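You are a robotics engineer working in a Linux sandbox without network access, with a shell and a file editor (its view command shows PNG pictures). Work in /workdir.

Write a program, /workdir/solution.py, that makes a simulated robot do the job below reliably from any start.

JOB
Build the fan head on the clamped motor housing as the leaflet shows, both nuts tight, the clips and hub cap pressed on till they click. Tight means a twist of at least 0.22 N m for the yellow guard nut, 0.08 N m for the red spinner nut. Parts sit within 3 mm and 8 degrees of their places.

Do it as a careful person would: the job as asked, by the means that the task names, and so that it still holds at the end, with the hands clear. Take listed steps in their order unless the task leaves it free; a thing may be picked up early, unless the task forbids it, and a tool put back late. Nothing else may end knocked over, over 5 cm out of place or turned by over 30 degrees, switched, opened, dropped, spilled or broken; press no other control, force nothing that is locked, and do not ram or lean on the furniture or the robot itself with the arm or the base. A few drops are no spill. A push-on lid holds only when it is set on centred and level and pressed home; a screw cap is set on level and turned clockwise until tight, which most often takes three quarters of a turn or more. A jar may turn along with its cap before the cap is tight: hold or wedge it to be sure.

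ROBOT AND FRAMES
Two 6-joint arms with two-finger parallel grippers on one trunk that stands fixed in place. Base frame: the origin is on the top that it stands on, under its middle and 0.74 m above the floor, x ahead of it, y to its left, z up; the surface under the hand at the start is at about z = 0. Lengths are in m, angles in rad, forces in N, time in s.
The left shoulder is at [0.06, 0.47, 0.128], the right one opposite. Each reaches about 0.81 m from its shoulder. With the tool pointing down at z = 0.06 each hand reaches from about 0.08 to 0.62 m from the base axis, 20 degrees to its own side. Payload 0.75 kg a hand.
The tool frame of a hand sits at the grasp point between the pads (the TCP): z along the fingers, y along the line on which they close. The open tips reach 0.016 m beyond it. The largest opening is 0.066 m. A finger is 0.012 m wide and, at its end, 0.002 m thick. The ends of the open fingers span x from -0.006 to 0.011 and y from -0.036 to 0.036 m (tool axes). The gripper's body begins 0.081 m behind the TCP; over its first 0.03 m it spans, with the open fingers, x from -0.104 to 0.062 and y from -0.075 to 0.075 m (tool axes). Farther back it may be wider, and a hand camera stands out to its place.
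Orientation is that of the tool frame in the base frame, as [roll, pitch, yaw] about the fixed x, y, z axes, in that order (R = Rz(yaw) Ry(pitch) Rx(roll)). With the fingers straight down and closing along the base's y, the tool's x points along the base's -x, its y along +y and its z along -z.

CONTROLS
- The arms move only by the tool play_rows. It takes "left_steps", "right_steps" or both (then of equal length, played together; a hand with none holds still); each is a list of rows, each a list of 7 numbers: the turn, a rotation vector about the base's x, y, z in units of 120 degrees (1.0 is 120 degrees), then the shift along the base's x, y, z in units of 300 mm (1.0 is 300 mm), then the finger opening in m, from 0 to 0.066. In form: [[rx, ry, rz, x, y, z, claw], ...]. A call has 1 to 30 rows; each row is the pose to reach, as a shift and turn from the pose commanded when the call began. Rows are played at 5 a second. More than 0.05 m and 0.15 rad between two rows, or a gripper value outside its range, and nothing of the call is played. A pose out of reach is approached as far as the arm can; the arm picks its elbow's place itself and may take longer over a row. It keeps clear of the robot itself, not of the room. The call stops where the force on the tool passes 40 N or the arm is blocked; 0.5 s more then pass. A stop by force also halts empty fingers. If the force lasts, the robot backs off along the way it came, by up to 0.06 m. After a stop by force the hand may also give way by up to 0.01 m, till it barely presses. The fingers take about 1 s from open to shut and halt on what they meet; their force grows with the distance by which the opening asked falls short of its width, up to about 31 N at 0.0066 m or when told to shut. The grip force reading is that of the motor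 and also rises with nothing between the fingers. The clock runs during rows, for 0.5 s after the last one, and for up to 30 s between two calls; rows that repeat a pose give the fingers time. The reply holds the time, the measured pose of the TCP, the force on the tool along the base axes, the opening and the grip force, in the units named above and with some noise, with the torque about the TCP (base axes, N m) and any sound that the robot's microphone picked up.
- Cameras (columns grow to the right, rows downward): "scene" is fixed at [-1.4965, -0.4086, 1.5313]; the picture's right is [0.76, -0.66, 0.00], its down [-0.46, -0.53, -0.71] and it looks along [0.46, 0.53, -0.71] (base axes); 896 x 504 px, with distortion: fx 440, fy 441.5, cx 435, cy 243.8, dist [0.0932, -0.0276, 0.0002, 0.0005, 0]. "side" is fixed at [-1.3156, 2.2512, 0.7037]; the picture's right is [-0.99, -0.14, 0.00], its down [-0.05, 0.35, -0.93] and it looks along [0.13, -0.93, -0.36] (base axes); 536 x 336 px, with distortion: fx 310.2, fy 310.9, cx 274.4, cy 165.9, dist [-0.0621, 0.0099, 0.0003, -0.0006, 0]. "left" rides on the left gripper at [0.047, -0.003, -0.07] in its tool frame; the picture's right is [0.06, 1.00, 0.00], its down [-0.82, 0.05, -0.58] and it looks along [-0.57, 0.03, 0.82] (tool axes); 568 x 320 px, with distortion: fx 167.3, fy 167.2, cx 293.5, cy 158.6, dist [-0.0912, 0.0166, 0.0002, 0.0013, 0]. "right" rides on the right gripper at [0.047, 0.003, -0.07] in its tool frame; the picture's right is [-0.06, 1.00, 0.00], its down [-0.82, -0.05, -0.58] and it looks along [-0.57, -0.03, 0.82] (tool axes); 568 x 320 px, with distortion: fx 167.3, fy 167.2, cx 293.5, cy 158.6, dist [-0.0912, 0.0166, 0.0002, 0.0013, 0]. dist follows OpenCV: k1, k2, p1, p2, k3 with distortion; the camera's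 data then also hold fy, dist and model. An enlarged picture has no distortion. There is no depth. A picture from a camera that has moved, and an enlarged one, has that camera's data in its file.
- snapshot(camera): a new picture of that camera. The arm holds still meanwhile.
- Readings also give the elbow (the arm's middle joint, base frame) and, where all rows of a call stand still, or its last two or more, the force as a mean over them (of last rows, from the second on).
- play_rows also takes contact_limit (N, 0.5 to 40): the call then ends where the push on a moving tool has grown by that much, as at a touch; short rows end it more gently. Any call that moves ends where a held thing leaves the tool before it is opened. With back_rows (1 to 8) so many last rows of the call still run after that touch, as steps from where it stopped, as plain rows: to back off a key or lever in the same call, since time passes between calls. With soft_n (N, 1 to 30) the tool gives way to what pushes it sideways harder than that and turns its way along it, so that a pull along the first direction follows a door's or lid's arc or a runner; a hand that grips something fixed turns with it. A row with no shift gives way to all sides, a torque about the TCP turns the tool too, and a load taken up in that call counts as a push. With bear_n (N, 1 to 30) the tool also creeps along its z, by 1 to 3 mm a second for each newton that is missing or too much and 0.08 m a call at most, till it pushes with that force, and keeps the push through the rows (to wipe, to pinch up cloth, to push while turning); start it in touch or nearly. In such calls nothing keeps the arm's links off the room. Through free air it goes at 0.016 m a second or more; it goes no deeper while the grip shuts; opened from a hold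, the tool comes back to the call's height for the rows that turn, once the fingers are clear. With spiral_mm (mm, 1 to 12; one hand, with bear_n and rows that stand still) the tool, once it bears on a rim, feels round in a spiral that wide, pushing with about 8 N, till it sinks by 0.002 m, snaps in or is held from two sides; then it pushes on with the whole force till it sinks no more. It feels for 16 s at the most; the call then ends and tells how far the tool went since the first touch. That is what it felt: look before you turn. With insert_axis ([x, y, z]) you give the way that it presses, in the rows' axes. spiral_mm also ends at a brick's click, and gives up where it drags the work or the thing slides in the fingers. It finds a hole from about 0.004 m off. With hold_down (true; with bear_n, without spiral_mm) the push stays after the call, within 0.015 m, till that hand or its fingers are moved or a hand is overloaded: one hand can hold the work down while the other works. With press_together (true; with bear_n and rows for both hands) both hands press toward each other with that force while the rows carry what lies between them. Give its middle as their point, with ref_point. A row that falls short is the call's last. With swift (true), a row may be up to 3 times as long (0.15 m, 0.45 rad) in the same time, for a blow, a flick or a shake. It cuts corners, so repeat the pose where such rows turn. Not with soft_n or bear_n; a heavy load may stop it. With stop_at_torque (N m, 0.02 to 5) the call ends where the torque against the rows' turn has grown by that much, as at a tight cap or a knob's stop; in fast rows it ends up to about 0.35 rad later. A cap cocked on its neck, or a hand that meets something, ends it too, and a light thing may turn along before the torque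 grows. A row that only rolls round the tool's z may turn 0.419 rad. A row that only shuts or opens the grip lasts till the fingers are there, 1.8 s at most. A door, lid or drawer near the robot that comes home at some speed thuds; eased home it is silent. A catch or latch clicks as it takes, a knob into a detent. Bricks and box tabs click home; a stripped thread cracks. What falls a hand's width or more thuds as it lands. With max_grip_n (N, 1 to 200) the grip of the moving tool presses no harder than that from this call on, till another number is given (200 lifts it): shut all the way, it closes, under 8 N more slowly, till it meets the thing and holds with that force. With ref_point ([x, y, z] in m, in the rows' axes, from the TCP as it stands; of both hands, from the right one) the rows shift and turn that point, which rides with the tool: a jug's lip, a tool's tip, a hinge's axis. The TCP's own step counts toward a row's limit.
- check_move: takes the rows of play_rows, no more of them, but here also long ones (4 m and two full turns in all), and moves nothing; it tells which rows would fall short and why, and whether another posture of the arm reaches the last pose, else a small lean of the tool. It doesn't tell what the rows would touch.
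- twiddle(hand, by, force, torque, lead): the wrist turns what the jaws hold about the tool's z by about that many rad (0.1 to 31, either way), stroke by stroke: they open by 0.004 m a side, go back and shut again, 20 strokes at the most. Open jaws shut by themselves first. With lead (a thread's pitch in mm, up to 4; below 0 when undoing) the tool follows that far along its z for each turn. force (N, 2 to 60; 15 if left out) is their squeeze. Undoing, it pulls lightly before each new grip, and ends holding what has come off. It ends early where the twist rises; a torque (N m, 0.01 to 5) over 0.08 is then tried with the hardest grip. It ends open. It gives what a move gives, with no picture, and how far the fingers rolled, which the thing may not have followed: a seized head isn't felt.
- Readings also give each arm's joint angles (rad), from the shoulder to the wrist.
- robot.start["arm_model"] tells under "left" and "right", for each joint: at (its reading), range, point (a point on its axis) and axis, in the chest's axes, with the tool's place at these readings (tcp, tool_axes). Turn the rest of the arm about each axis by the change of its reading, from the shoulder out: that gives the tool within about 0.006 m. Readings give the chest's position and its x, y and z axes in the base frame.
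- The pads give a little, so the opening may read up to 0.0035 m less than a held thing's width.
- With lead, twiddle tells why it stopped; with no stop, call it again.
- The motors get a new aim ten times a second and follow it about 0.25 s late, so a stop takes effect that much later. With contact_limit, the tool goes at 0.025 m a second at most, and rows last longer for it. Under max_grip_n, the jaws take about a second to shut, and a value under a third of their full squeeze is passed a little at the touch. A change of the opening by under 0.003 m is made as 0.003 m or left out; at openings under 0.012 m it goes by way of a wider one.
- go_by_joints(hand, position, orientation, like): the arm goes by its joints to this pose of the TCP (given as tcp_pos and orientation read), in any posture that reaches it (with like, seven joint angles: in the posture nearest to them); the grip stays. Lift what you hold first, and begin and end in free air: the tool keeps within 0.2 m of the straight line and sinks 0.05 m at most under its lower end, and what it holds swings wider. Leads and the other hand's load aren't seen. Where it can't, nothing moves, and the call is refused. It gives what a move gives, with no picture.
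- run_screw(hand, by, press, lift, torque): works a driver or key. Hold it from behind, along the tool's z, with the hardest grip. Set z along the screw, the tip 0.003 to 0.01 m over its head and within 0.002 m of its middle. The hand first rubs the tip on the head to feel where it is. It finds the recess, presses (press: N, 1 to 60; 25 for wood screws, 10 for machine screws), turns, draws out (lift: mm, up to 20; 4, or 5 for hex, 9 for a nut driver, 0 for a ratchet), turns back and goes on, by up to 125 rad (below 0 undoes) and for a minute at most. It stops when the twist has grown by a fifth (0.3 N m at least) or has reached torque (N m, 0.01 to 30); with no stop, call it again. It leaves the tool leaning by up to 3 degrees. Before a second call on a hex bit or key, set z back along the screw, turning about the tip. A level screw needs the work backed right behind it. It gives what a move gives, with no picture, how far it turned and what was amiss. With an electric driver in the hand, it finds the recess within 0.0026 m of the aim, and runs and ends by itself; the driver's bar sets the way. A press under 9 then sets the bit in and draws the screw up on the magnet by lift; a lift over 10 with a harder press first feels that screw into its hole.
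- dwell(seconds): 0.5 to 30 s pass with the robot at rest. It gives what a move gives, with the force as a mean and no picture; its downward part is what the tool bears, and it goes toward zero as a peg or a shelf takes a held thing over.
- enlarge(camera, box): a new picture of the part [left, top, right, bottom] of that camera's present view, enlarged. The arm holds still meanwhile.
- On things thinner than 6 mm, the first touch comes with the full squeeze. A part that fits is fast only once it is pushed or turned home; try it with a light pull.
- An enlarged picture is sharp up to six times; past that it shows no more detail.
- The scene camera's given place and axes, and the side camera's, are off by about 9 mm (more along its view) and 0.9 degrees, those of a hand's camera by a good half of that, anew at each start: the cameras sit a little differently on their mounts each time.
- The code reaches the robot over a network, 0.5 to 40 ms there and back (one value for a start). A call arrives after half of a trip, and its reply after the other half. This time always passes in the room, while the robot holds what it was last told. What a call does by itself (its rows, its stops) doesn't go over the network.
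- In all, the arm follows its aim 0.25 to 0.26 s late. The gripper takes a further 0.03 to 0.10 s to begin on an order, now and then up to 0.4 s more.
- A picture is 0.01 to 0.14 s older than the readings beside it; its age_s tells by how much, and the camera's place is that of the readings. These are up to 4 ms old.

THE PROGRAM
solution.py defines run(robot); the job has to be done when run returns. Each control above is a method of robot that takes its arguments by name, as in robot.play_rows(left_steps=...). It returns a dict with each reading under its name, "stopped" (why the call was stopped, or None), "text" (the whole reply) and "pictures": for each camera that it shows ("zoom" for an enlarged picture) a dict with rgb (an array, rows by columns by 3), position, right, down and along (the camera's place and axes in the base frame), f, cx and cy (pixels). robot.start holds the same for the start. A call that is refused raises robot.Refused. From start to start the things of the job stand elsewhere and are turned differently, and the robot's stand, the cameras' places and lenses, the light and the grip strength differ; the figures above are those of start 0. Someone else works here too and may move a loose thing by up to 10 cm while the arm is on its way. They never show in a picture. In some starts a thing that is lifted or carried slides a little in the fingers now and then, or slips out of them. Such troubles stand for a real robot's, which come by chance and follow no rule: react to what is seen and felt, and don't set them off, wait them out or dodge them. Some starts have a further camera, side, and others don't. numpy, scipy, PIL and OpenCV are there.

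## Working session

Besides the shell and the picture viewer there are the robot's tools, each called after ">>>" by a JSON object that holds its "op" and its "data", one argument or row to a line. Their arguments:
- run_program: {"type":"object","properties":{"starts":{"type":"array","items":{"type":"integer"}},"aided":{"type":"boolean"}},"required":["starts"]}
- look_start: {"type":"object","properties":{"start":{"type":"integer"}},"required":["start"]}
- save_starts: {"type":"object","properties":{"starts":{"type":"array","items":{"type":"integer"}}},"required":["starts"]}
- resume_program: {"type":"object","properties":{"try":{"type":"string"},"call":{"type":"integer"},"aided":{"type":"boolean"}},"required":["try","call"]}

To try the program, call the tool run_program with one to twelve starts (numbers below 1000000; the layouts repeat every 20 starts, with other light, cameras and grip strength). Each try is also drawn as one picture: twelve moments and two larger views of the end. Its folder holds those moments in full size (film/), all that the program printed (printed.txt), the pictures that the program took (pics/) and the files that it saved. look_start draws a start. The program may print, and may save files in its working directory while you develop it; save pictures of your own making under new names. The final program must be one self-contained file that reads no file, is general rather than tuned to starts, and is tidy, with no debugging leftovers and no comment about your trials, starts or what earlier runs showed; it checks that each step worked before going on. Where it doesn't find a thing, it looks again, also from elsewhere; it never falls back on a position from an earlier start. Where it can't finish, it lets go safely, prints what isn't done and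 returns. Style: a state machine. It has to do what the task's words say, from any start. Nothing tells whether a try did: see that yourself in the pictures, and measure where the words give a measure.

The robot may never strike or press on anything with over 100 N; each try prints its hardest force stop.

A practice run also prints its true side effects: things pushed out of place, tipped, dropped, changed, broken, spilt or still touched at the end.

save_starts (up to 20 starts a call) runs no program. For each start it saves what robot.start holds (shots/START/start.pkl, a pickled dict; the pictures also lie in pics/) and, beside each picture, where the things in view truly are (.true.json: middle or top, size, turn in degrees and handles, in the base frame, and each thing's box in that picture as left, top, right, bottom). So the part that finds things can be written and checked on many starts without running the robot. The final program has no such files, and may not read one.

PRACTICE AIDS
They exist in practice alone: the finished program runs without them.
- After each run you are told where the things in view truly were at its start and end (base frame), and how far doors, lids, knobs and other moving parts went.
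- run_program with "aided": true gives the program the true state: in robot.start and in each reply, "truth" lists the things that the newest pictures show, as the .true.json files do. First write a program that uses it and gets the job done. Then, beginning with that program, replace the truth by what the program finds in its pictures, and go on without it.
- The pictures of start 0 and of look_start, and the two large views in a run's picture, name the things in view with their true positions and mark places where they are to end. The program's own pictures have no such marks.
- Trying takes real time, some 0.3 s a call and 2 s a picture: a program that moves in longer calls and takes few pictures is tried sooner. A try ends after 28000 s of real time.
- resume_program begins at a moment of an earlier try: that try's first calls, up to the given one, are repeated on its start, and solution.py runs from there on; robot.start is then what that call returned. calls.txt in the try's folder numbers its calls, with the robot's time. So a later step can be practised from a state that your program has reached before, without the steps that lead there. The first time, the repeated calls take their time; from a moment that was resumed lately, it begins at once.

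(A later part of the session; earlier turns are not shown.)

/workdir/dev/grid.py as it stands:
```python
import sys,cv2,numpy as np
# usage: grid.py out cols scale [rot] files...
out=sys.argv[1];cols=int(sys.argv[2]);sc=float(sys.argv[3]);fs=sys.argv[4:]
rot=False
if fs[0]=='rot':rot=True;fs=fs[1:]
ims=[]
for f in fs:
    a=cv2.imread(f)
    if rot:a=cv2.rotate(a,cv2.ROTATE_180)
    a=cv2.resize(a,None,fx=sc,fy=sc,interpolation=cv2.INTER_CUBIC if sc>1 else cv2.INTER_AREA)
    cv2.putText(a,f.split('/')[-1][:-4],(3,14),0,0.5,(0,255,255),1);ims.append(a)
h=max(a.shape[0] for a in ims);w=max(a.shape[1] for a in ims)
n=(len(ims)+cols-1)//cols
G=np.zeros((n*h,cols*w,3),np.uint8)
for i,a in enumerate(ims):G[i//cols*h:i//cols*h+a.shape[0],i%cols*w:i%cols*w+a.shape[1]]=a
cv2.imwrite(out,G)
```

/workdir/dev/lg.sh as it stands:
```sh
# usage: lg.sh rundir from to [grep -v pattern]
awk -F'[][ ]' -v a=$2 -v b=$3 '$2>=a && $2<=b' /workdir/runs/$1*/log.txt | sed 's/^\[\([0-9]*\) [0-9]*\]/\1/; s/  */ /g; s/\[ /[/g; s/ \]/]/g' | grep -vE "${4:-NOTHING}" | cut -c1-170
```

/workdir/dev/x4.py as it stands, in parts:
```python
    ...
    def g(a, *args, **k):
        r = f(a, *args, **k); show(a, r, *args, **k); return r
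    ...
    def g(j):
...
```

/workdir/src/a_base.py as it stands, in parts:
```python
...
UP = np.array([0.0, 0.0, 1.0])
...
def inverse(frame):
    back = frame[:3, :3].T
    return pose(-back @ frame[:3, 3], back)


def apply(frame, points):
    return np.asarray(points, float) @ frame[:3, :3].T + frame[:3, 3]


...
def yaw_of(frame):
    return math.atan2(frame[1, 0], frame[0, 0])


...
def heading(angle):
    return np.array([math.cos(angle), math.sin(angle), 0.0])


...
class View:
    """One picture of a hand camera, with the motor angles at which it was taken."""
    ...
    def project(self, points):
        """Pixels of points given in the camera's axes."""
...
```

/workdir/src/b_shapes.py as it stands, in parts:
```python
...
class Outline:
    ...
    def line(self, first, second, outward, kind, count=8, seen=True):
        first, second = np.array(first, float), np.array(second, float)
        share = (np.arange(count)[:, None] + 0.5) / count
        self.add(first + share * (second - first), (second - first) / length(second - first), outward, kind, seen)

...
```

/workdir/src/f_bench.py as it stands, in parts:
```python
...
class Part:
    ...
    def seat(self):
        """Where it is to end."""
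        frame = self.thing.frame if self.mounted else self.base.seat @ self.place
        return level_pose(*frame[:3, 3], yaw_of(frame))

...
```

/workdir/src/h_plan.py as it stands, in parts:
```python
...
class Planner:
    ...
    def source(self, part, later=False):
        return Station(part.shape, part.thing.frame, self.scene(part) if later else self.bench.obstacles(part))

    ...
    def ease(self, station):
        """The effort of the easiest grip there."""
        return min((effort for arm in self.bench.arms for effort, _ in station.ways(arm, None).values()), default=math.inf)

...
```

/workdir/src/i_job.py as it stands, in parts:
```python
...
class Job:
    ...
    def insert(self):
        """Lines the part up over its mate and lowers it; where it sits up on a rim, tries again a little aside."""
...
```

>>> {"op": "resume_program", "data": {
  "try": "030_start48",
  "call": 352
}}

```text
start 48: the program ran to its end; ended at 1251 s after 402 calls; force stops 0; side effects: none; picture: runs/035_start48/film.png
truly, at the start (base frame, m): fan motor middle [0.481, 0.32, 0.039], turned 31.0 degrees; grey rear guard middle [0.191, 0.078, 0.022], turned 159.0 degrees; teal rotor middle [0.554, 0.215, 0.01], turned 92.0 degrees; white front guard middle [0.282, -0.198, 0.026], turned -120.0 degrees; yellow guard nut middle [0.318, 0.33, 0.007], turned -160.0 degrees; red spinner nut middle [0.442, -0.374, 0.008], turned 125.0 degrees; teal hub cap middle [0.302, -0.368, 0.007], turned 86.0 degrees; blue guard clip middle [0.479, -0.415, 0.007], turned 85.0 degrees; blue guard clip middle [0.511, -0.263, 0.007], turned 44.0 degrees; blue guard clip middle [0.531, -0.446, 0.007], turned -147.0 degrees
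truly, at the end (base frame, m): fan motor middle [0.36, -0.021, 0.087], turned -94.0 degrees; grey rear guard middle [0.361, -0.02, 0.092], turned -180.0 degrees; teal rotor middle [0.368, -0.02, 0.106], turned 44.0 degrees; white front guard middle [0.36, -0.019, 0.127], turned -90.0 degrees; yellow guard nut middle [0.36, -0.02, 0.081], turned 151.0 degrees; teal hub cap middle [0.302, -0.368, 0.007], turned 86.0 degrees; blue guard clip middle [0.269, -0.008, 0.007], turned 145.0 degrees; blue guard clip middle [0.138, -0.079, 0.007], turned -176.0 degrees; blue guard clip middle [0.511, -0.263, 0.007], turned 44.0 degrees; blue guard clip middle [0.531, -0.446, 0.007], turned -147.0 degrees; leaflet middle [0.679, -0.174, 0.133], turned -92.0 degrees
verify: the blue guard clip is not where it was left
insert: the blue guard clip does not go on
insert: the blue guard clip does not go on
verify: the blue guard clip is not where it was left
choose: not found: blue guard clip
Not mounted: blue guard clip, blue guard clip, blue guard clip, blue guard clip, teal hub cap
```

```bash
cd /workdir; sh dev/lg.sh 035_start48 0 999 'regard|held|STATE|glide|trim|look|spot|push (0|8|12 h)|REPLY|fingers' 
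```

```text
352 MOVE blue guard clip right effort 1.4 from [480.9 -416.2 -0.] to seat lean 0.00
377 VAR n9
389 push 12 F [4.4 9.8 14.9] w 6.1
390 push 15 F [4.1 8.1 17.6] w 6.1
391 push 18 F [6.7 11.5 22.9] w 6.5
392 push 21 F [9.1 15. 26.9] w 6.5
393 push 24 F [-0.3 -0.3 3.] w 6.1
395 VAR n6
408 push 12 F [-0.7 2.3 5.1] w 6.1
409 push 15 F [3.4 7.2 11.2] w 6.1
410 push 18 F [-0.1 0.3 3.6] w 6.1
411 push 21 F [-0.4 -0.3 2.4] w 6.1
412 push 24 F [0.8 -0.1 3.3] w 6.1
414 VAR n3
424 push 12 F [0.1 0.8 2.9] w 5.7
425 push 15 F [-0.2 0.5 2.9] w 5.7
426 push 18 F [0.8 0. 2.9] w 5.7
427 push 21 F [-0.6 -1. 2.6] w 5.7
428 push 24 F [0.1 0.6 3.] w 5.7
430 VAR flat
438 push 12 F [3.1 6. 13.3] w 5.7
439 push 15 F [3.9 11.7 19.3] w 6.1
440 push 18 F [5.6 13.1 23.4] w 6.1
441 push 21 F [6.8 14. 27.9] w 6.1
442 push 24 F [6.9 13.6 29.5] w 6.1
450 TROUBLE verify the blue guard clip is not where it was left
465 MOVE blue guard clip right effort 1.5 from [343.3 -323.8 0.] to seat lean 0.00
511 TROUBLE insert the blue guard clip does not go on
520 MOVE blue guard clip right effort 1.5 from [380.8 -279.6 0.3] to seat lean 0.00
570 TROUBLE insert the blue guard clip does not go on
579 MOVE blue guard clip right effort 1.5 from [380.7 -279.9 0.2] to seat lean 0.00
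618 VAR f1
628 push 12 F [3.7 7.3 17.4] w 4.2
629 push 15 F [2.6 -1. 7.1] w 3.4
630 push 18 F [3.3 -1.2 6.9] w 3.4
631 push 21 F [-2.2 0.6 26.1] thud w 3.8
632 push 24 F [-0.9 0.3 32.9] thud w 3.4
634 VAR f4
643 push 12 F [1. 1.2 4.6] w 4.2
644 push 15 F [0.5 1.7 3.6] w 4.2
645 push 18 F [-0.1 1.7 12.] w 4.2
646 push 21 F [-2. 0.8 27.8] w 3.8
647 push 24 F [-1.1 -0.4 31.9] w 3.4
649 VAR f2
657 push 12 F [0.6 1.8 4.5] w 4.2
658 push 15 F [0.7 1.5 4.8] w 4.2
659 push 18 F [1.9 5.3 19.1] w 4.2
660 push 21 F [-2.2 0.9 28.3] w 4.2
661 push 24 F [-2.6 0.5 33.3] w 3.8
663 VAR flat
671 push 12 F [-1. 0.6 4.5] w 4.6
672 push 15 F [1.2 1.8 4.7] w 4.6
673 push 18 F [0.2 -0.2 3.] w 4.6
674 push 21 F [0.7 0.8 8.] w 4.6
675 push 24 F [3.1 -0.6 14.4] w 3.8
682 TROUBLE verify the blue guard clip is not where it was left
753 TROUBLE choose not found: blue guard clip
754 cpu 14.962501931
```

```bash
cd /workdir; sh dev/lg.sh 030_start42 69 122; grep -l 'held thing left' runs/*/log.txt; grep -c thud runs/0[23]*/log.txt | grep -v ':0'
```

```text
69 spot blue guard clip 0.83 n 67/81 moved [0.5 -0.9 -0.4 0.9 -1.1 0.]
69 MOVE fan motor right effort 2.5 from [298.7 28.6 -0.] to seat lean -0.15
69 STATE approach fan motor
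71 look fan motor 0.74 n 104/140 moved [-0.4 0.9 0.1 -1.1 2.1 0.6]
72 glide miss [-0.6 -0.8 -1.7] [0.5 -1.1 -0.6] F [0.2 1.1 0.8] w 27.9
73 look fan motor 0.67 n 93/138 moved [0.1 0.3 -0.2 -2. 0.4 2.2]
73 STATE grasp fan motor
74 glide miss [-0.2 0.2 0.4] [-1.3 -4.3 0.7] F [-1.6 -1.7 -1.2] w 27.9
75 fingers 15.0
76 regard fan motor 0.86 0.84 n 89/133 moved [-1. 0.6 -0.2 0.3 4. 138.6]
76 held [10.9 -0.2 56.3] [-155.1 3.3 -987.9]
76 STATE lift fan motor
77 glide miss [-0.4 -1.4 -6.] [5. 12.2 2.7] F [-2.4 -7.9 -5.4] w 15.0
78 regard fan motor 0.88 0.86 n 92/133 moved [-0. 0. -0. 0.5 1.3 1.6]
78 held [10.9 -0.2 56.3] [-156.5 3.7 -987.7]
78 STATE carry fan motor
79 REPLY play_rows stopped in row 6 (right hand): the held thing left the tool; the commanded pose is now the measured one None []
79 TROUBLE carry the right arm was stopped on its way
79 STATE recover fan motor
80 push 0 F [-0.8 -3.7 -1.] w 0.0
81 fingers 27.9
82 glide miss [-0.4 -0.7 -4.6] [0.5 5.9 0.6] F [1.5 3.5 1.1] w 27.9
82 STATE choose 
86 spot fan motor 0.69 0.61 0.59 0.34 0.34 0.37 0.58 0.57 n 95/138 moved [1.1 0.9 -0.3 -0.8 -1.3 -278.8]
86 MOVE fan motor right effort 2.4 from [296. 27.3 -0.] to seat lean -0.15
86 STATE approach fan motor
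89 look fan motor 0.76 n 107/141 moved [0.6 0.5 -0.1 -1.5 -1.7 -5.9]
90 glide miss [-0.6 0.1 -1.6] [0.3 1.7 2.3] F [0.8 1.6 -2.6] w 27.9
91 look fan motor 0.69 n 94/137 moved [0.7 0.1 -0.3 -0.9 -1. -4.1]
91 STATE grasp fan motor
92 glide miss [0.2 -0.8 -0.9] [-1.9 3.2 0.1] F [-1.1 -1.4 -1.8] w 27.9
93 fingers 15.0
94 regard fan motor 0.85 0.84 n 88/137 moved [0.6 -0.2 -0.1 -3. -2.6 -99.1]
94 held [10.1 -0.1 55.1] [-150.9 0.4 -988.6]
94 STATE lift fan motor
95 glide miss [-0.6 0.2 -3.1] [-1.4 7. -1.1] F [1.1 5.7 -1.8] w 15.0
96 regard fan motor 0.88 0.87 n 91/137 moved [0. -0.1 -0. -1. -1.3 -0.8]
96 held [10.1 -0. 55.1] [-152.5 0.1 -988.3]
96 STATE carry fan motor
98 regard fan motor 0.74 0.70 n 76/137 moved [-0. 0. -0. -0.1 -0.8 -0.4]
98 held [10.1 -0. 55.2] [-153.3 0.3 -988.2]
98 STATE insert fan motor
99 glide h 42.1 miss [0.6 -0.9 -0.1] [0.3 5.9 0.] F [-6.7 -9.5 -6.1] w 15.0
100 regard fan motor 0.71 0.61 n 73/137 moved [-0. -0. -0. -0.7 -0.3 -0.4]
101 look motor housing 0.81 n 67/101 moved [0.4 -0.5 -0.2 1.9 -2.2 1.3]
102 trim h 43.7 miss [-0.3 0.1 1.6] [-4.1 3.6 1.9] F [-3.9 -5.5 -3.8]
103 glide h 37.0 miss [0.8 0.3 -1.2] [-0.2 -1.3 0.4] F [0.8 1.3 -2.4] w 15.0
104 glide h 29.7 miss [-0.2 0. -1.8] [-2. 0.7 2.] F [1.4 2.8 -1.4] w 15.0
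105 glide h 19.3 miss [-0.4 -0.4 -1.4] [-2. 1.7 1.7] F [-4. -5.1 -5.1] w 15.0
106 glide h 9.9 miss [-0.2 -0.6 -0.4] [-2.1 3.7 0.3] F [-6.4 -9.4 -6.3] w 15.0
107 glide h 2.2 miss [0.7 0.6 1.3] [-2. -0.3 -0.1] F [0.6 1.8 1.2] w 15.0
108 glide h -0.8 miss [0.4 0.9 2.2] [0.2 -3.3 1.1] F [6. 8.4 4.3] w 15.0
108 STATE release fan motor
109 fingers 24.0
110 glide miss [-0.2 -0.4 -0.9] [-0.3 -1. 0.6] F [-1.7 -1.4 -1.9] w 24.0
110 STATE verify fan motor
111 look fan motor 0.92 n 46/142 moved [-0. -0.3 -0.7 -4.4 -8.2 0.]
111 HOME fan motor [-0.3 0.4 -0.3] [6.6 12.1]
111 STATE choose 
111 MOVE red spinner nut left effort 7.6 from [484.6 20.5 -0.] to [140. -0.] lean -0.30
111 STATE approach red spinner nut
114 look red spinner nut 0.00 n 0/50 moved [0. 0. 0. 0. 0. 0.]
114 TROUBLE approach the red spinner nut is not where it was
114 STATE recover red spinner nut
115 push 0 F [12.4 -13.3 2.] w 36.1
116 fingers 36.1
117 glide miss [-0.2 1.3 -0.7] [1.2 -2. -0.2] F [6. -6.1 1.5] w 36.1
117 STATE choose 
120 spot red spinner nut 0.98 n 49/50 moved [-2.7 1.6 -0.1 -0. 0.2 0.]
120 MOVE red spinner nut right effort 7.1 from [493.4 -74.9 -0.] to [140. -0.] lean -0.15
120 STATE approach red spinner nut
runs/030_start42/log.txt
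runs/034_start48/log.txt
runs/035_start48/log.txt:4
```

```bash
cd /workdir; sh dev/lg.sh 035_start48 369 412 'regard|held|STATE|trim|spot' 
```

```text
370 glide h 9.2 miss [0.2 -1. -0.4] [-2. 3. 1.9] F [-2.4 -2.5 -2.7] w 14.1
371 glide h 5.3 miss [0.4 -0.5 1.3] [-2.5 -2. 1.6] F [0.4 0.2 -0.4] w 14.1
372 push 8 h 3.8 F [4. 8.4 6.7] w 14.1
373 push 12 h 1.3 F [3.3 9.6 11.] w 14.1
374 push 0 h 1.6 F [-2.3 -1.4 -3.3] w 14.1
375 fingers 23.2
376 glide miss [0.9 0.4 -0.4] [-1. -2. 1.8] F [-0.4 -0.5 -2.5] w 23.2
377 look blue guard clip 0.78 n 60/77 moved [0.8 -1.9 -0.2 2.6 1.9 2.4]
377 VAR n9
378 fingers 23.2
379 glide miss [0.3 -0.4 -1.7] [-0.5 6.1 -2.1] F [2.3 5.4 0.6] w 23.2
380 look blue guard clip 0.81 n 65/80 moved [0.2 -0.3 -0.2 -2.9 2.5 0.1]
381 fingers 6.1
382 glide miss [0. -0.9 -0.2] [1.8 0.4 4.9] F [-0.1 -0.1 -1.6] w 6.1
387 glide miss [0.5 -1.1 0.1] [3.1 -1.5 3.8] F [0.3 -0.6 -1.1] w 6.1
388 glide miss [0.4 0. 4.6] [-1.6 -8.2 2.2] F [0.4 0.4 5.4] w 6.1
389 push 12 F [4.4 9.8 14.9] w 6.1
390 push 15 F [4.1 8.1 17.6] w 6.1
391 push 18 F [6.7 11.5 22.9] w 6.5
392 push 21 F [9.1 15. 26.9] w 6.5
393 push 24 F [-0.3 -0.3 3.] w 6.1
394 push 0 F [0. 0.1 -3.3] w 6.1
395 glide miss [0.6 0.9 0.2] [-0. -4.1 -1.8] F [1.1 0.5 -0.7] w 6.1
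395 VAR n6
396 fingers 22.8
397 glide miss [-0. -0. 1.] [-2.9 -1. -2.5] F [1.8 4.8 0.9] w 22.8
398 look blue guard clip 0.09 n 7/80 moved [0. 0. -0.1 0.6 0.9 -0.]
399 fingers 6.1
400 glide miss [-0.3 -2.2 0.6] [0.9 1.6 1.9] F [-2.1 -2.6 -2.3] w 6.1
406 glide miss [0.6 -0.9 -0.5] [-0.9 -1.1 0.7] F [0.5 -0.3 -2.5] w 6.1
407 glide miss [0.5 -1.3 0.5] [1. -3.1 -1.4] F [0. -3.1 -1.6] w 6.1
408 push 12 F [-0.7 2.3 5.1] w 6.1
409 push 15 F [3.4 7.2 11.2] w 6.1
410 push 18 F [-0.1 0.3 3.6] w 6.1
411 push 21 F [-0.4 -0.3 2.4] w 6.1
412 push 24 F [0.8 -0.1 3.3] w 6.1
```

```bash
cd /workdir; ls runs/030_start53/ck*; cat dev/sim.py; cat dev/simall.sh; cat dev/lays.py | head -30
```

```text
runs/030_start53/ck_083_choose.pkl
runs/030_start53/ck_112_insert.pkl
runs/030_start53/ck_129_choose.pkl
runs/030_start53/ck_147_choose.pkl
runs/030_start53/ck_159_insert.pkl
runs/030_start53/ck_169_choose.pkl
runs/030_start53/ck_180_insert.pkl
runs/030_start53/ck_185_screw.pkl
runs/030_start53/ck_225_choose.pkl
runs/030_start53/ck_236_insert.pkl
runs/030_start53/ck_250_choose.pkl
runs/030_start53/ck_262_insert.pkl
runs/030_start53/ck_267_screw.pkl
runs/030_start53/ck_341_choose.pkl
runs/030_start53/ck_354_insert.pkl
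runs/030_start53/ck_367_choose.pkl
runs/030_start53/ck_378_insert.pkl
runs/030_start53/ck_388_press.pkl
runs/030_start53/ck_395_choose.pkl
runs/030_start53/ck_406_insert.pkl
runs/030_start53/ck_410_press.pkl
runs/030_start53/ck_418_choose.pkl
runs/030_start53/ck_429_insert.pkl
runs/030_start53/ck_436_press.pkl
runs/030_start53/ck_443_choose.pkl
runs/030_start53/ck_446_choose.pkl
runs/030_start53/ck_460_choose.pkl
runs/030_start53/ck_472_choose.pkl
"""ideal offline run of the state machine: geometry only"""
import sys,glob,pickle,time,math;sys.path.insert(0,'/workdir/dev')
for _f in sorted(glob.glob('/workdir/src/*.py')): exec(compile(open(_f).read(),_f,'exec'),globals())
from lays import layout
class R: pass
def simulate(s,seed=None,verbose=False):
    robot=R();robot.Refused=KeyError;robot.start=pickle.load(open(f'/workdir/shots/{s}/start.pkl','rb'));J=Job(robot);B=J.bench
    T=layout(s);rng=np.random.default_rng(seed);true={};out=[];low=[1,None]
    for p in B.parts:
        i=[k for k,t in enumerate(T) if t[0]==p.shape.name][0];_,pos,yaw=T.pop(i);true[p]=level_pose(pos[0],pos[1],0,yaw)
    def free(p,f):
        ring=np.array([heading(a)*p.shape.size*r+UP*.005 for a in np.arange(0,6.28,.3) for r in(0,.5,1)])
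        return clearance(apply(f,ring),[Obstacle(Stand(),np.eye(4))]+[Obstacle(q.shape,true[q]) for q in true if q is not p])>.01
    for p in J.parts:
        dup=p.shape.name.endswith('clip') and not free(p,true[p])
        if dup or (seed is not None and rng.random()<.3):
            for k in range(200):
                f=level_pose(*(true[p][:2,3]+rng.uniform(-.07,.07,2)),0,rng.uniform(-3,3))
                if free(p,f): true[p]=f;break
    state=['']
    def track(a,path,opening=None,free=True):
        if opening is not None and not a.held: a.width=opening
        for q in path:
            lim=a.chain.limits
            if (q<lim[:,0]+.02).any() or (q>lim[:,1]-.02).any(): out.append('LIMIT%s:%s'%(np.flatnonzero((q<lim[:,0]+.02)|(q>lim[:,1]-.02)),state[0]));break
        if sys._getframe(2).f_code.co_name=='travel' or state[0] in('lift','approach'):
            obs=[Obstacle(Stand(),np.eye(4))]+[Obstacle(p.shape,p.thing.frame if p.thing else true[p]) for p in B.parts if not(J.move and J.move.part is p and state[0]!='choose')]
            for q in path[1:]:
                g=clearance(apply(a.calibration.tool(q),B.hull(a)),obs)
                if g<low[0]: low[:]=g,(state[0],J.move and J.move.part.shape.name.split()[-1])
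        a.angles=path[-1];a.lens.angles=a.angles;return True
    def fingers(a,o): a.opening=o;a.width=o or J.part.shape.hold.width
    def search(e,parts):
        miss=[p for p in parts if p.thing is None]
        if miss:
            for arm,tool in list(e.lookouts(miss[0].last_seen))[:8 if seed is None else 1]:
                B.make_way(arm);B.travel(arm,tool,opening=arm.OPEN)
                for p in miss:
                    if p.thing is None: B.put(p,true[p])
    def regard(e,a,*c):
        if state[0]=='lift' and a.held.shape.hold.out:
            h=a.held;sg=np.sign(h.in_tool[1,3]);h.in_camera=inverse(a.calibration.mount)@pose((0,0,.012))@pose(rotation=turn([sg*.22,0,0]))@pose((0,0,-.012))@h.in_tool
        return True
    def done(j): j.fastened=True;j.arm.glide(j.aim(0));return j.release
    Arm.track=track;Arm.set_fingers=fingers;Arm.push=lambda a,f:True;Eyes.look=lambda e,a,p:True;Eyes.look_at_fingers=lambda e,a:True;Eyes.search=search;Eyes.regard=regard;Job.fasten=done
    st=J.survey;t=time.process_time();slow=0
    while st:
        state[0]=st.__name__;t1=time.process_time()
        try:
            st=st()
            if state[0]=='choose' and J.move and st==J.approach:
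                m=J.move;n=m.part.shape.name.split();out.append('%s%s%s%.0f%s'%(n[-1][:3],n[0][0] if n[-1] in('nut','guard') else '',m.arm.side[0].upper(),m.effort,'' if m.station.seat else '>(%.0f,%.0f)'%tuple(m.station.frame[:2,3]*100)))
            if state[0]=='release': true[J.part]=J.part.thing.frame
        except Trouble as e:
            out.append('TROUBLE[%s: %s]'%(state[0],e))
            if verbose: raise
            J.attempts+=1
            if J.attempts>2: break
            st=J.recover
        slow=max(slow,time.process_time()-t1)
    print(s,' '.join(out),'| gap %.0f'%(low[0]*1e3),low[1],'cpu %.0f/%.0f'%(time.process_time()-t,slow),flush=True)
    return J
if __name__=='__main__':
    import io,contextlib
    seed=int(sys.argv[2]) if len(sys.argv)>2 else None
    for s in eval(sys.argv[1]): simulate(s,seed and seed*100+s)
cd /workdir; (python3 dev/sim.py "range(0,20,2)" $1 > dev/o1.txt 2>&1 & python3 dev/sim.py "range(1,20,2)" $1 > dev/o2.txt 2>&1; wait); cat dev/o1.txt dev/o2.txt | grep -v "is built" | sort -n | cut -c1-420
import glob,re,numpy as np,math,sys,json
def layout(s):
    L=open(glob.glob(f'/workdir/runs/02[678]_start{s+20}/log.txt')[0]).read()
    T=[(m[1],np.array(list(map(float,m[2].split(','))))/1000,math.radians(float(m[3]))) for m in re.finditer(r'PART ([a-z ]+) \(array\(\[(.*?)\]\), (-?\d+)\)',L)]
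    if s==13:
        T+=[('fan motor',np.array([.305,-.118,0]),-1.),('teal rotor',np.array([.349,.25,0]),1.5),('yellow guard nut',np.array([.251,.41,0]),0),('red spinner nut',np.array([.321,-.169,0]),0),('teal hub cap',np.array([.236,-.299,0]),0)]
        T+=[('blue guard clip',np.array([x,y,0]),0) for x,y in((.353,-.085),(.309,-.272),(.164,.058),(.311,-.319))]
    return T
if __name__=='__main__':
    import cv2
    G=np.full((4*270,5*360,3),255,np.uint8)
    col={'fan motor':(0,0,0),'grey rear guard':(120,120,120),'teal rotor':(160,160,0),'white front guard':(200,100,200),'yellow guard nut':(0,200,230),'red spinner nut':(0,0,255),'teal hub cap':(0,130,0),'blue guard clip':(255,0,0)}
    R={'fan motor':.014,'grey rear guard':.097,'teal rotor':.078,'white front guard':.097,'yellow guard nut':.026,'red spinner nut':.012,'teal hub cap':.021,'blue guard clip':.008}
    for s in range(20):
        T=layout(s); ox,oy=s%5*360+180,s//5*270+235; P=lambda x,y:(int(ox-y*330),int(oy-x*330))
        cv2.putText(G,str(s),(ox-160,oy-210),0,0.6,(0,0,0))
        for sg in(1,-1):
            cv2.circle(G,P(.06,.47*sg),4,(0,0,0),-1);cv2.ellipse(G,P(.06,.47*sg),(int(.553*330),)*2,0,270 if sg==1 else 180,360 if sg==1 else 270,(200,200,200))
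        cv2.circle(G,P(0,0),10,(0,0,0))
        for n,p,yaw in T:
            x,y,_=p
            if n in col: cv2.circle(G,P(x,y),max(2,int(R[n]*330)),col[n],-1 if R[n]<.05 else 1)
            else:
                h='hous' in n
                b=cv2.boxPoints(((x,y),(.12,.14),math.degrees(yaw)) if h else ((x+.096,y),(.193,.42),0));cv2.polylines(G,[np.array([P(*q) for q in b])],True,(0,90,160))
                if h: cv2.circle(G,P(x,y),int(.117*330),(0,90,160)); print(s,len(T),np.round(p,3),round(math.degrees(yaw)),end='; ')
    cv2.imwrite('/workdir/dev/a.png',G)
```

View /workdir/runs/030_start53/film.png

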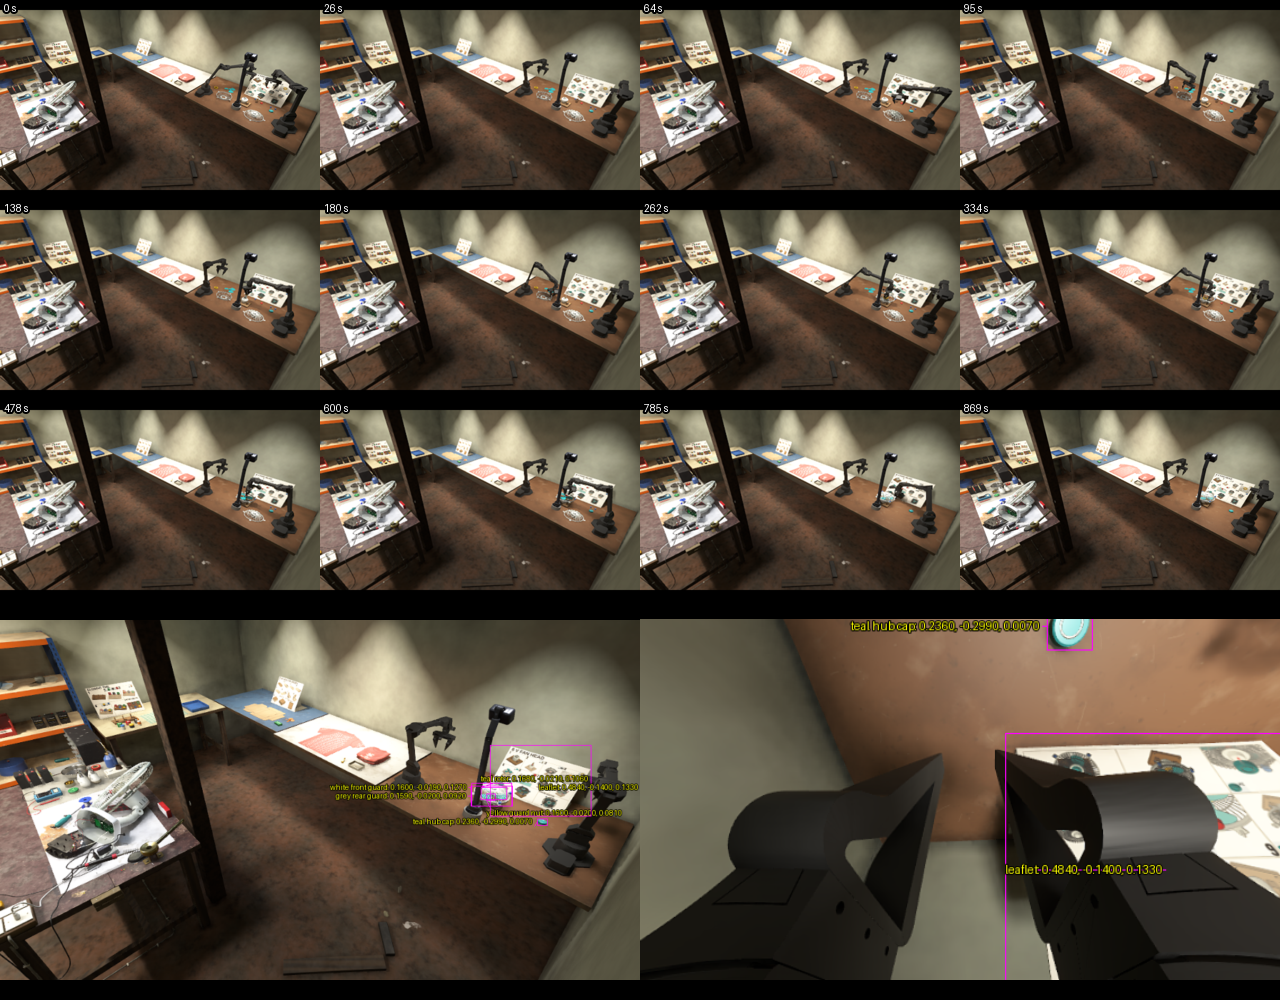

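```bash
cd /workdir; cat > dev/ck.py <<'EOF'
import sys,glob,pickle
sys.path.insert(0,'/workdir/dev')
for _f in sorted(glob.glob('/workdir/src/*.py')): exec(compile(open(_f).read(),_f,'exec'),globals())
np.set_printoptions(precision=1, suppress=True, linewidth=200)
class _U(pickle.Unpickler):
    def persistent_load(s, p): return None if p == 'robot' else globals()[p[1:]]
def load(path): return _U(open(path,'rb')).load()[1]
EOF
cat > /tmp/t.py <<'EOF'
from ck import *
for n in ('129','443'):
    J=load(f'/workdir/runs/030_start53/ck_{n}_choose.pkl');P=J.planner
    for p in J.parts:
        if not p.mounted or 'clip' in p.shape.name:
            print(p.shape.name,p.mounted,p.thing and p.thing.position*1e3,'seat',p.seat[:3,3]*1e3,'ease now %.1f later %.1f seat %.1f'%(P.ease(P.source(p)),P.ease(P.source(p,True)),P.ease(P.seat(p))))
    print(J.housing.thing.position, yaw_of(J.housing.thing.frame))
EOF
PYTHONPATH=dev python3 /tmp/t.py; sh dev/lg.sh 030_start53 129 147
```

```text
129 look fan motor 0.92 n 47/135 moved [-0.2 0.1 -0.2 4.9 4.7 -0.]
129 HOME fan motor [0.3 0.2 0.2] [-3.7 -2.2]
129 STATE choose 
129 MOVE grey rear guard left effort 0.2 from [115.3 214.1 -0.1] to seat lean 0.00
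129 STATE approach grey rear guard
132 look grey rear guard 0.97 n 122/223 moved [0.9 -0.4 -0.1 1.7 -1. 0.8]
133 glide miss [-0.5 1.8 -0.8] [1.7 1.4 -2.6] F [-1.9 3.4 -2.5] w 16.5
134 look grey rear guard 0.91 n 74/225 moved [0.7 -0.1 0.1 1.2 -0.3 1.3]
134 STATE grasp grey rear guard
135 glide miss [-0. 0.1 -0.9] [2. 0. -1.6] F [-1.9 3.2 -2.1] w 16.5
136 fingers 5.9
137 regard grey rear guard 0.95 0.53 n 60/225 moved [0.4 -2.4 0.1 -0.5 -2.9 17.]
137 held [2.4 -91.9 35.9] [-2.3 -3.3 -1000.]
137 STATE lift grey rear guard
138 glide miss [0.7 -0. -1.8] [-0.2 3.6 0.2] F [2.3 -5.2 -0.2] w 5.0
139 regard grey rear guard 0.08 0.74 n 68/224 moved [-1.4 -7.3 -27.6 -249.1 -58.7 17.]
139 held [-0.6 -85.1 63.4] [-1.4 -256.2 -966.6]
139 STATE carry grey rear guard
139 TROUBLE carry the left arm has no free way
139 STATE recover grey rear guard
140 push 0 F [-0.1 -0.1 -1.] w 5.0
140 STATE carry grey rear guard
142 regard grey rear guard 0.68 0.78 n 74/225 moved [-0. -0.8 -0.3 -12.1 -3.8 11.7]
142 held [-0.9 -84.6 64.1] [-1. -263.4 -964.7]
142 STATE set_down grey rear guard
143 glide h 4.8 miss [0. 0.7 0.1] [-3.4 0.6 -0.1] F [-1.9 1.4 -2.] w 5.0
144 glide h -0.4 miss [0.4 0.1 0.2] [-1.3 3.2 4.9] F [0.2 0.3 -2.1] w 5.0
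144 STATE release grey rear guard
145 fingers 12.9
146 glide miss [0.6 0.1 0.3] [-0.1 -1.2 2.3] F [2. -3.4 -0.9] w 12.9
146 STATE verify grey rear guard
147 look grey rear guard 0.99 n 139/223 moved [1.3 -2.1 0. 1.3 -0.7 10.7]
147 STATE choose 
147 MOVE grey rear guard left effort 0.1 from [100.7 200.9 0.] to seat lean 0.00
147 STATE approach grey rear guardTraceback (most recent call last):
  File "/tmp/t.py", line 1, in <module>
    from ck import *
  File "/workdir/dev/ck.py", line 3, in <module>
    for _f in sorted(glob.glob('/workdir/src/*.py')): exec(compile(open(_f).read(),_f,'exec'),globals())
                                                      ~~~~^^^^^^^^^^^^^^^^^^^^^^^^^^^^^^^^^^^^^^^^^^^^^^
  File "/workdir/src/a_base.py", line 6, in <module>
    import cv2
ModuleNotFoundError: No module named 'cv2'
```

```bash
cd /workdir; sed -i '1s|.*|import sys;sys.path.insert(0,"/workdir/dev");from ck import *|' /tmp/t.py; python3 /tmp/t.py
```

```text
grey rear guard False [115.3 214.1  -0.1] seat [163.5 -20.6  70. ] ease now 0.1 later 0.1 seat 0.0
yellow guard nut False [260.  409.6   0. ] seat [163.5 -20.6  73.8] ease now 0.4 later 0.4 seat 0.0
teal rotor False [350.7 241.4   0.1] seat [163.8 -20.3  95.9] ease now 0.0 later 0.0 seat 0.8
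red spinner nut False [ 322.3 -171.9   -0. ] seat [163.8 -20.3 116.2] ease now 0.2 later 0.2 seat 1.4
white front guard False [   7.4 -199.2   -0.1] seat [163.5 -20.6 101. ] ease now 0.2 later 0.2 seat 0.0
blue guard clip False [ 309.4 -274.5    0. ] seat [240.1  54.1 105. ] ease now 0.1 later 0.1 seat 1.7
blue guard clip False [ 310.8 -321.3    0. ] seat [ 88.8  56.  105. ] ease now 0.2 later 0.2 seat 6.7
blue guard clip False [356.1 -87.1  -0. ] seat [ 86.9 -95.3 105. ] ease now 0.5 later 0.8 seat 1.7
blue guard clip False [168.3  58.1   0. ] seat [238.2 -97.2 105. ] ease now inf later inf seat 1.7
teal hub cap False [ 235.4 -298.9   -0. ] seat [163.5 -20.6 141.2] ease now 0.2 later 0.2 seat 0.1
[ 0.2 -0.   0. ] -0.012396062132845479
blue guard clip True [ 85.7 -96.3 105.3] seat [ 85.7 -96.3 105.3] ease now 1.3 later 1.3 seat 1.4
blue guard clip True [237.9  54.4 104.6] seat [237.9  54.4 104.6] ease now 1.9 later 1.9 seat 2.0
blue guard clip True [236.2 -97.6 104.9] seat [236.2 -97.6 104.9] ease now 1.7 later 1.7 seat 1.8
blue guard clip False [167.   57.3   0. ] seat [ 86.6  55.6 104.8] ease now inf later inf seat inf
teal hub cap False [ 234.2 -299.8   -0. ] seat [162.2 -20.2 141.1] ease now 0.2 later 0.2 seat 0.1
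[ 0.2 -0.  -0. ] -0.01158105469220698
```

```bash
cd /workdir/runs/030_start53; ls p*_all.jpg | tr '\n' ' '; python3 ../../dev/grid.py /tmp/g.png 3 1.0 $(ls p*_all.jpg | tail -9)
```

```text
p005_all.jpg p017_all.jpg p024_all.jpg p029_all.jpg p035_all.jpg p040_all.jpg p045_all.jpg p050_all.jpg p086_all.jpg p098_all.jpg p449_all.jpg p452_all.jpg p454_all.jpg p457_all.jpg p459_all.jpg p462_all.jpg p465_all.jpg p467_all.jpg p469_all.jpg p471_all.jpg 
```

View /tmp/g.png

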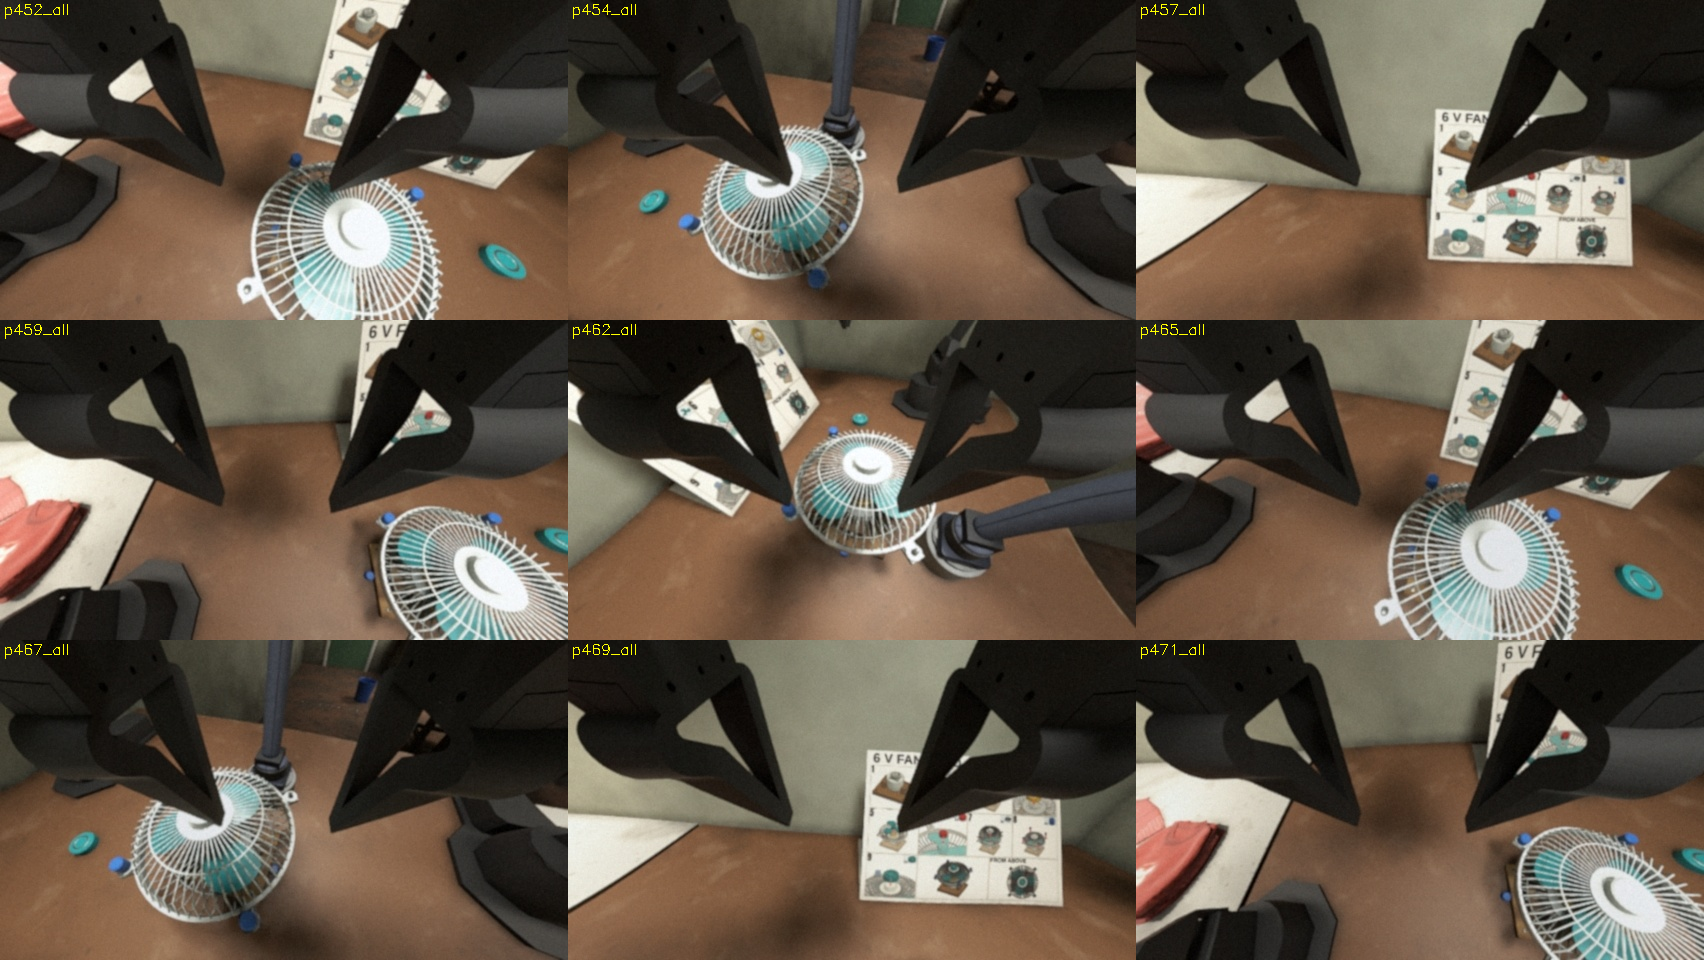

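```bash
cd /workdir; cat > /tmp/t.py <<'EOF'
import sys;sys.path.insert(0,"/workdir/dev");from ck import *
ims=[]
for n in ('454','462'):
    d=pickle.load(open(f'runs/030_start53/p{n}_all.pkl','rb'));v=View(d['pic']);a=cv2.resize(v.rgb.astype(np.uint8)[:,:,::-1],None,fx=3,fy=3,interpolation=cv2.INTER_CUBIC)
    a=(255*(a/255.)**0.6).astype(np.uint8)
    for z in np.arange(0.05,0.4,0.05):
        for r,c in((0.015,(0,255,0)),(0.03,(0,0,255))):
            P=apply(inverse(d['camera']),[heading(t)*r+UP*z for t in np.arange(0,6.28,.2)])
            for p in v.project(P[P[:,2]>0.05]): cv2.circle(a,tuple(int(x) for x in (p+.5)*3),1,c,-1)
    a=a[::-1,::-1]
    ims.append(a[:480,600:1100] if n=='454' else a[350:830,1050:1700])
cv2.imwrite('/tmp/g.png',np.hstack(ims))
EOF
python3 /tmp/t.py; cd runs/030_start53; python3 ../../dev/grid.py /tmp/h.png 3 1.0 $(ls s0*housing*.jpg | head -6)
```

```text
(no output)
```

View /tmp/g.png

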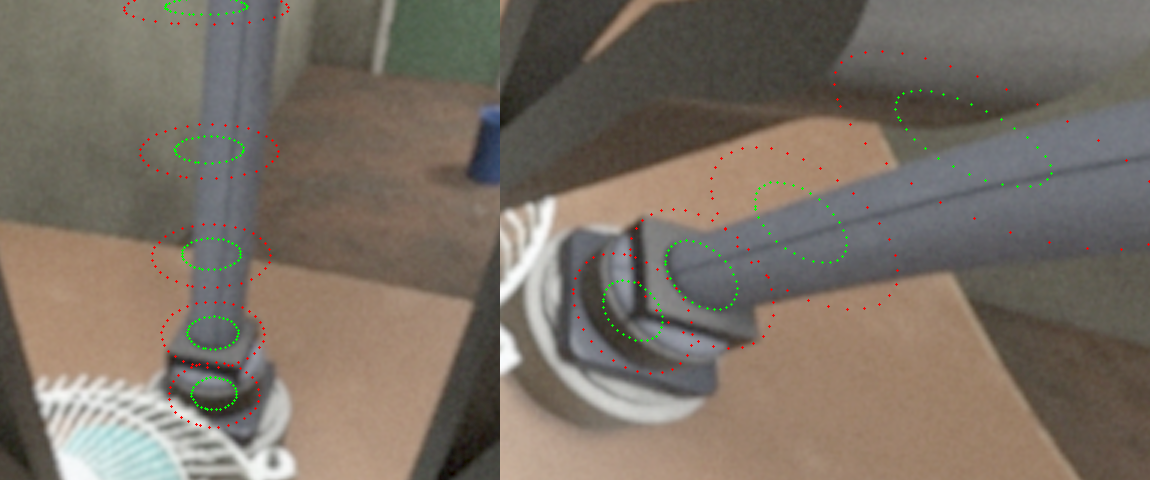

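View /tmp/h.png

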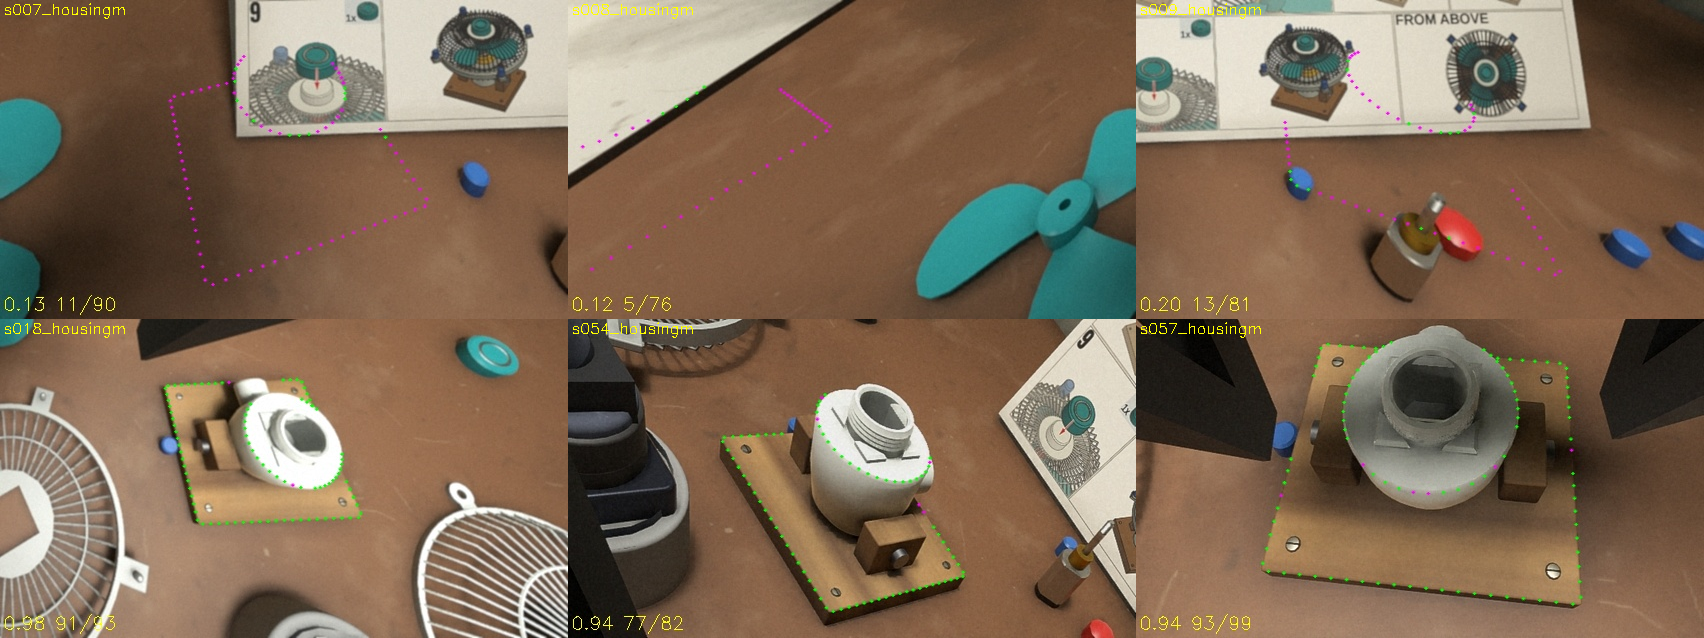

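```bash
cd /workdir; cat > /tmp/t.py <<'EOF'
import sys;sys.path.insert(0,"/workdir/dev");from ck import *
ims=[]
for n in ('018','054','057'):
    d=pickle.load(open(f'runs/030_start53/s{n}_housingm.pkl','rb'));d['pic']['rgb']=cv2.imdecode(d['pic']['rgb'],1);v=View(d['pic']);a=cv2.resize(v.rgb.astype(np.uint8)[:,:,::-1],None,fx=2,fy=2,interpolation=cv2.INTER_CUBIC)
    a=(255*(a/255.)**0.6).astype(np.uint8)
    def box(x0,x1,y0,y1,z0,z1,c):
        C=np.array([(x,y,z) for x in(x0,x1) for y in(y0,y1) for z in(z0,z1)]);P=(v.project(apply(d['frame'],C))+.5)*2
        for i in range(8):
            for b in(1,2,4):
                if not i&b: cv2.line(a,tuple(int(t) for t in P[i]),tuple(int(t) for t in P[i|b]),c,1)
    for s in(1,-1): box(-.016,.016,s*.035,s*.050,.0133,.041,(0,255,0));box(-.005,.005,s*.05,s*.056,.022,.032,(0,0,255))
    box(.03,.052,-.014,.014,.032,.06,(255,0,0))
    ims.append(a[::-1,::-1][:,250:1000])
cv2.imwrite('/tmp/g.png',np.hstack(ims))
EOF
python3 /tmp/t.py
```

```text
(no output)
```

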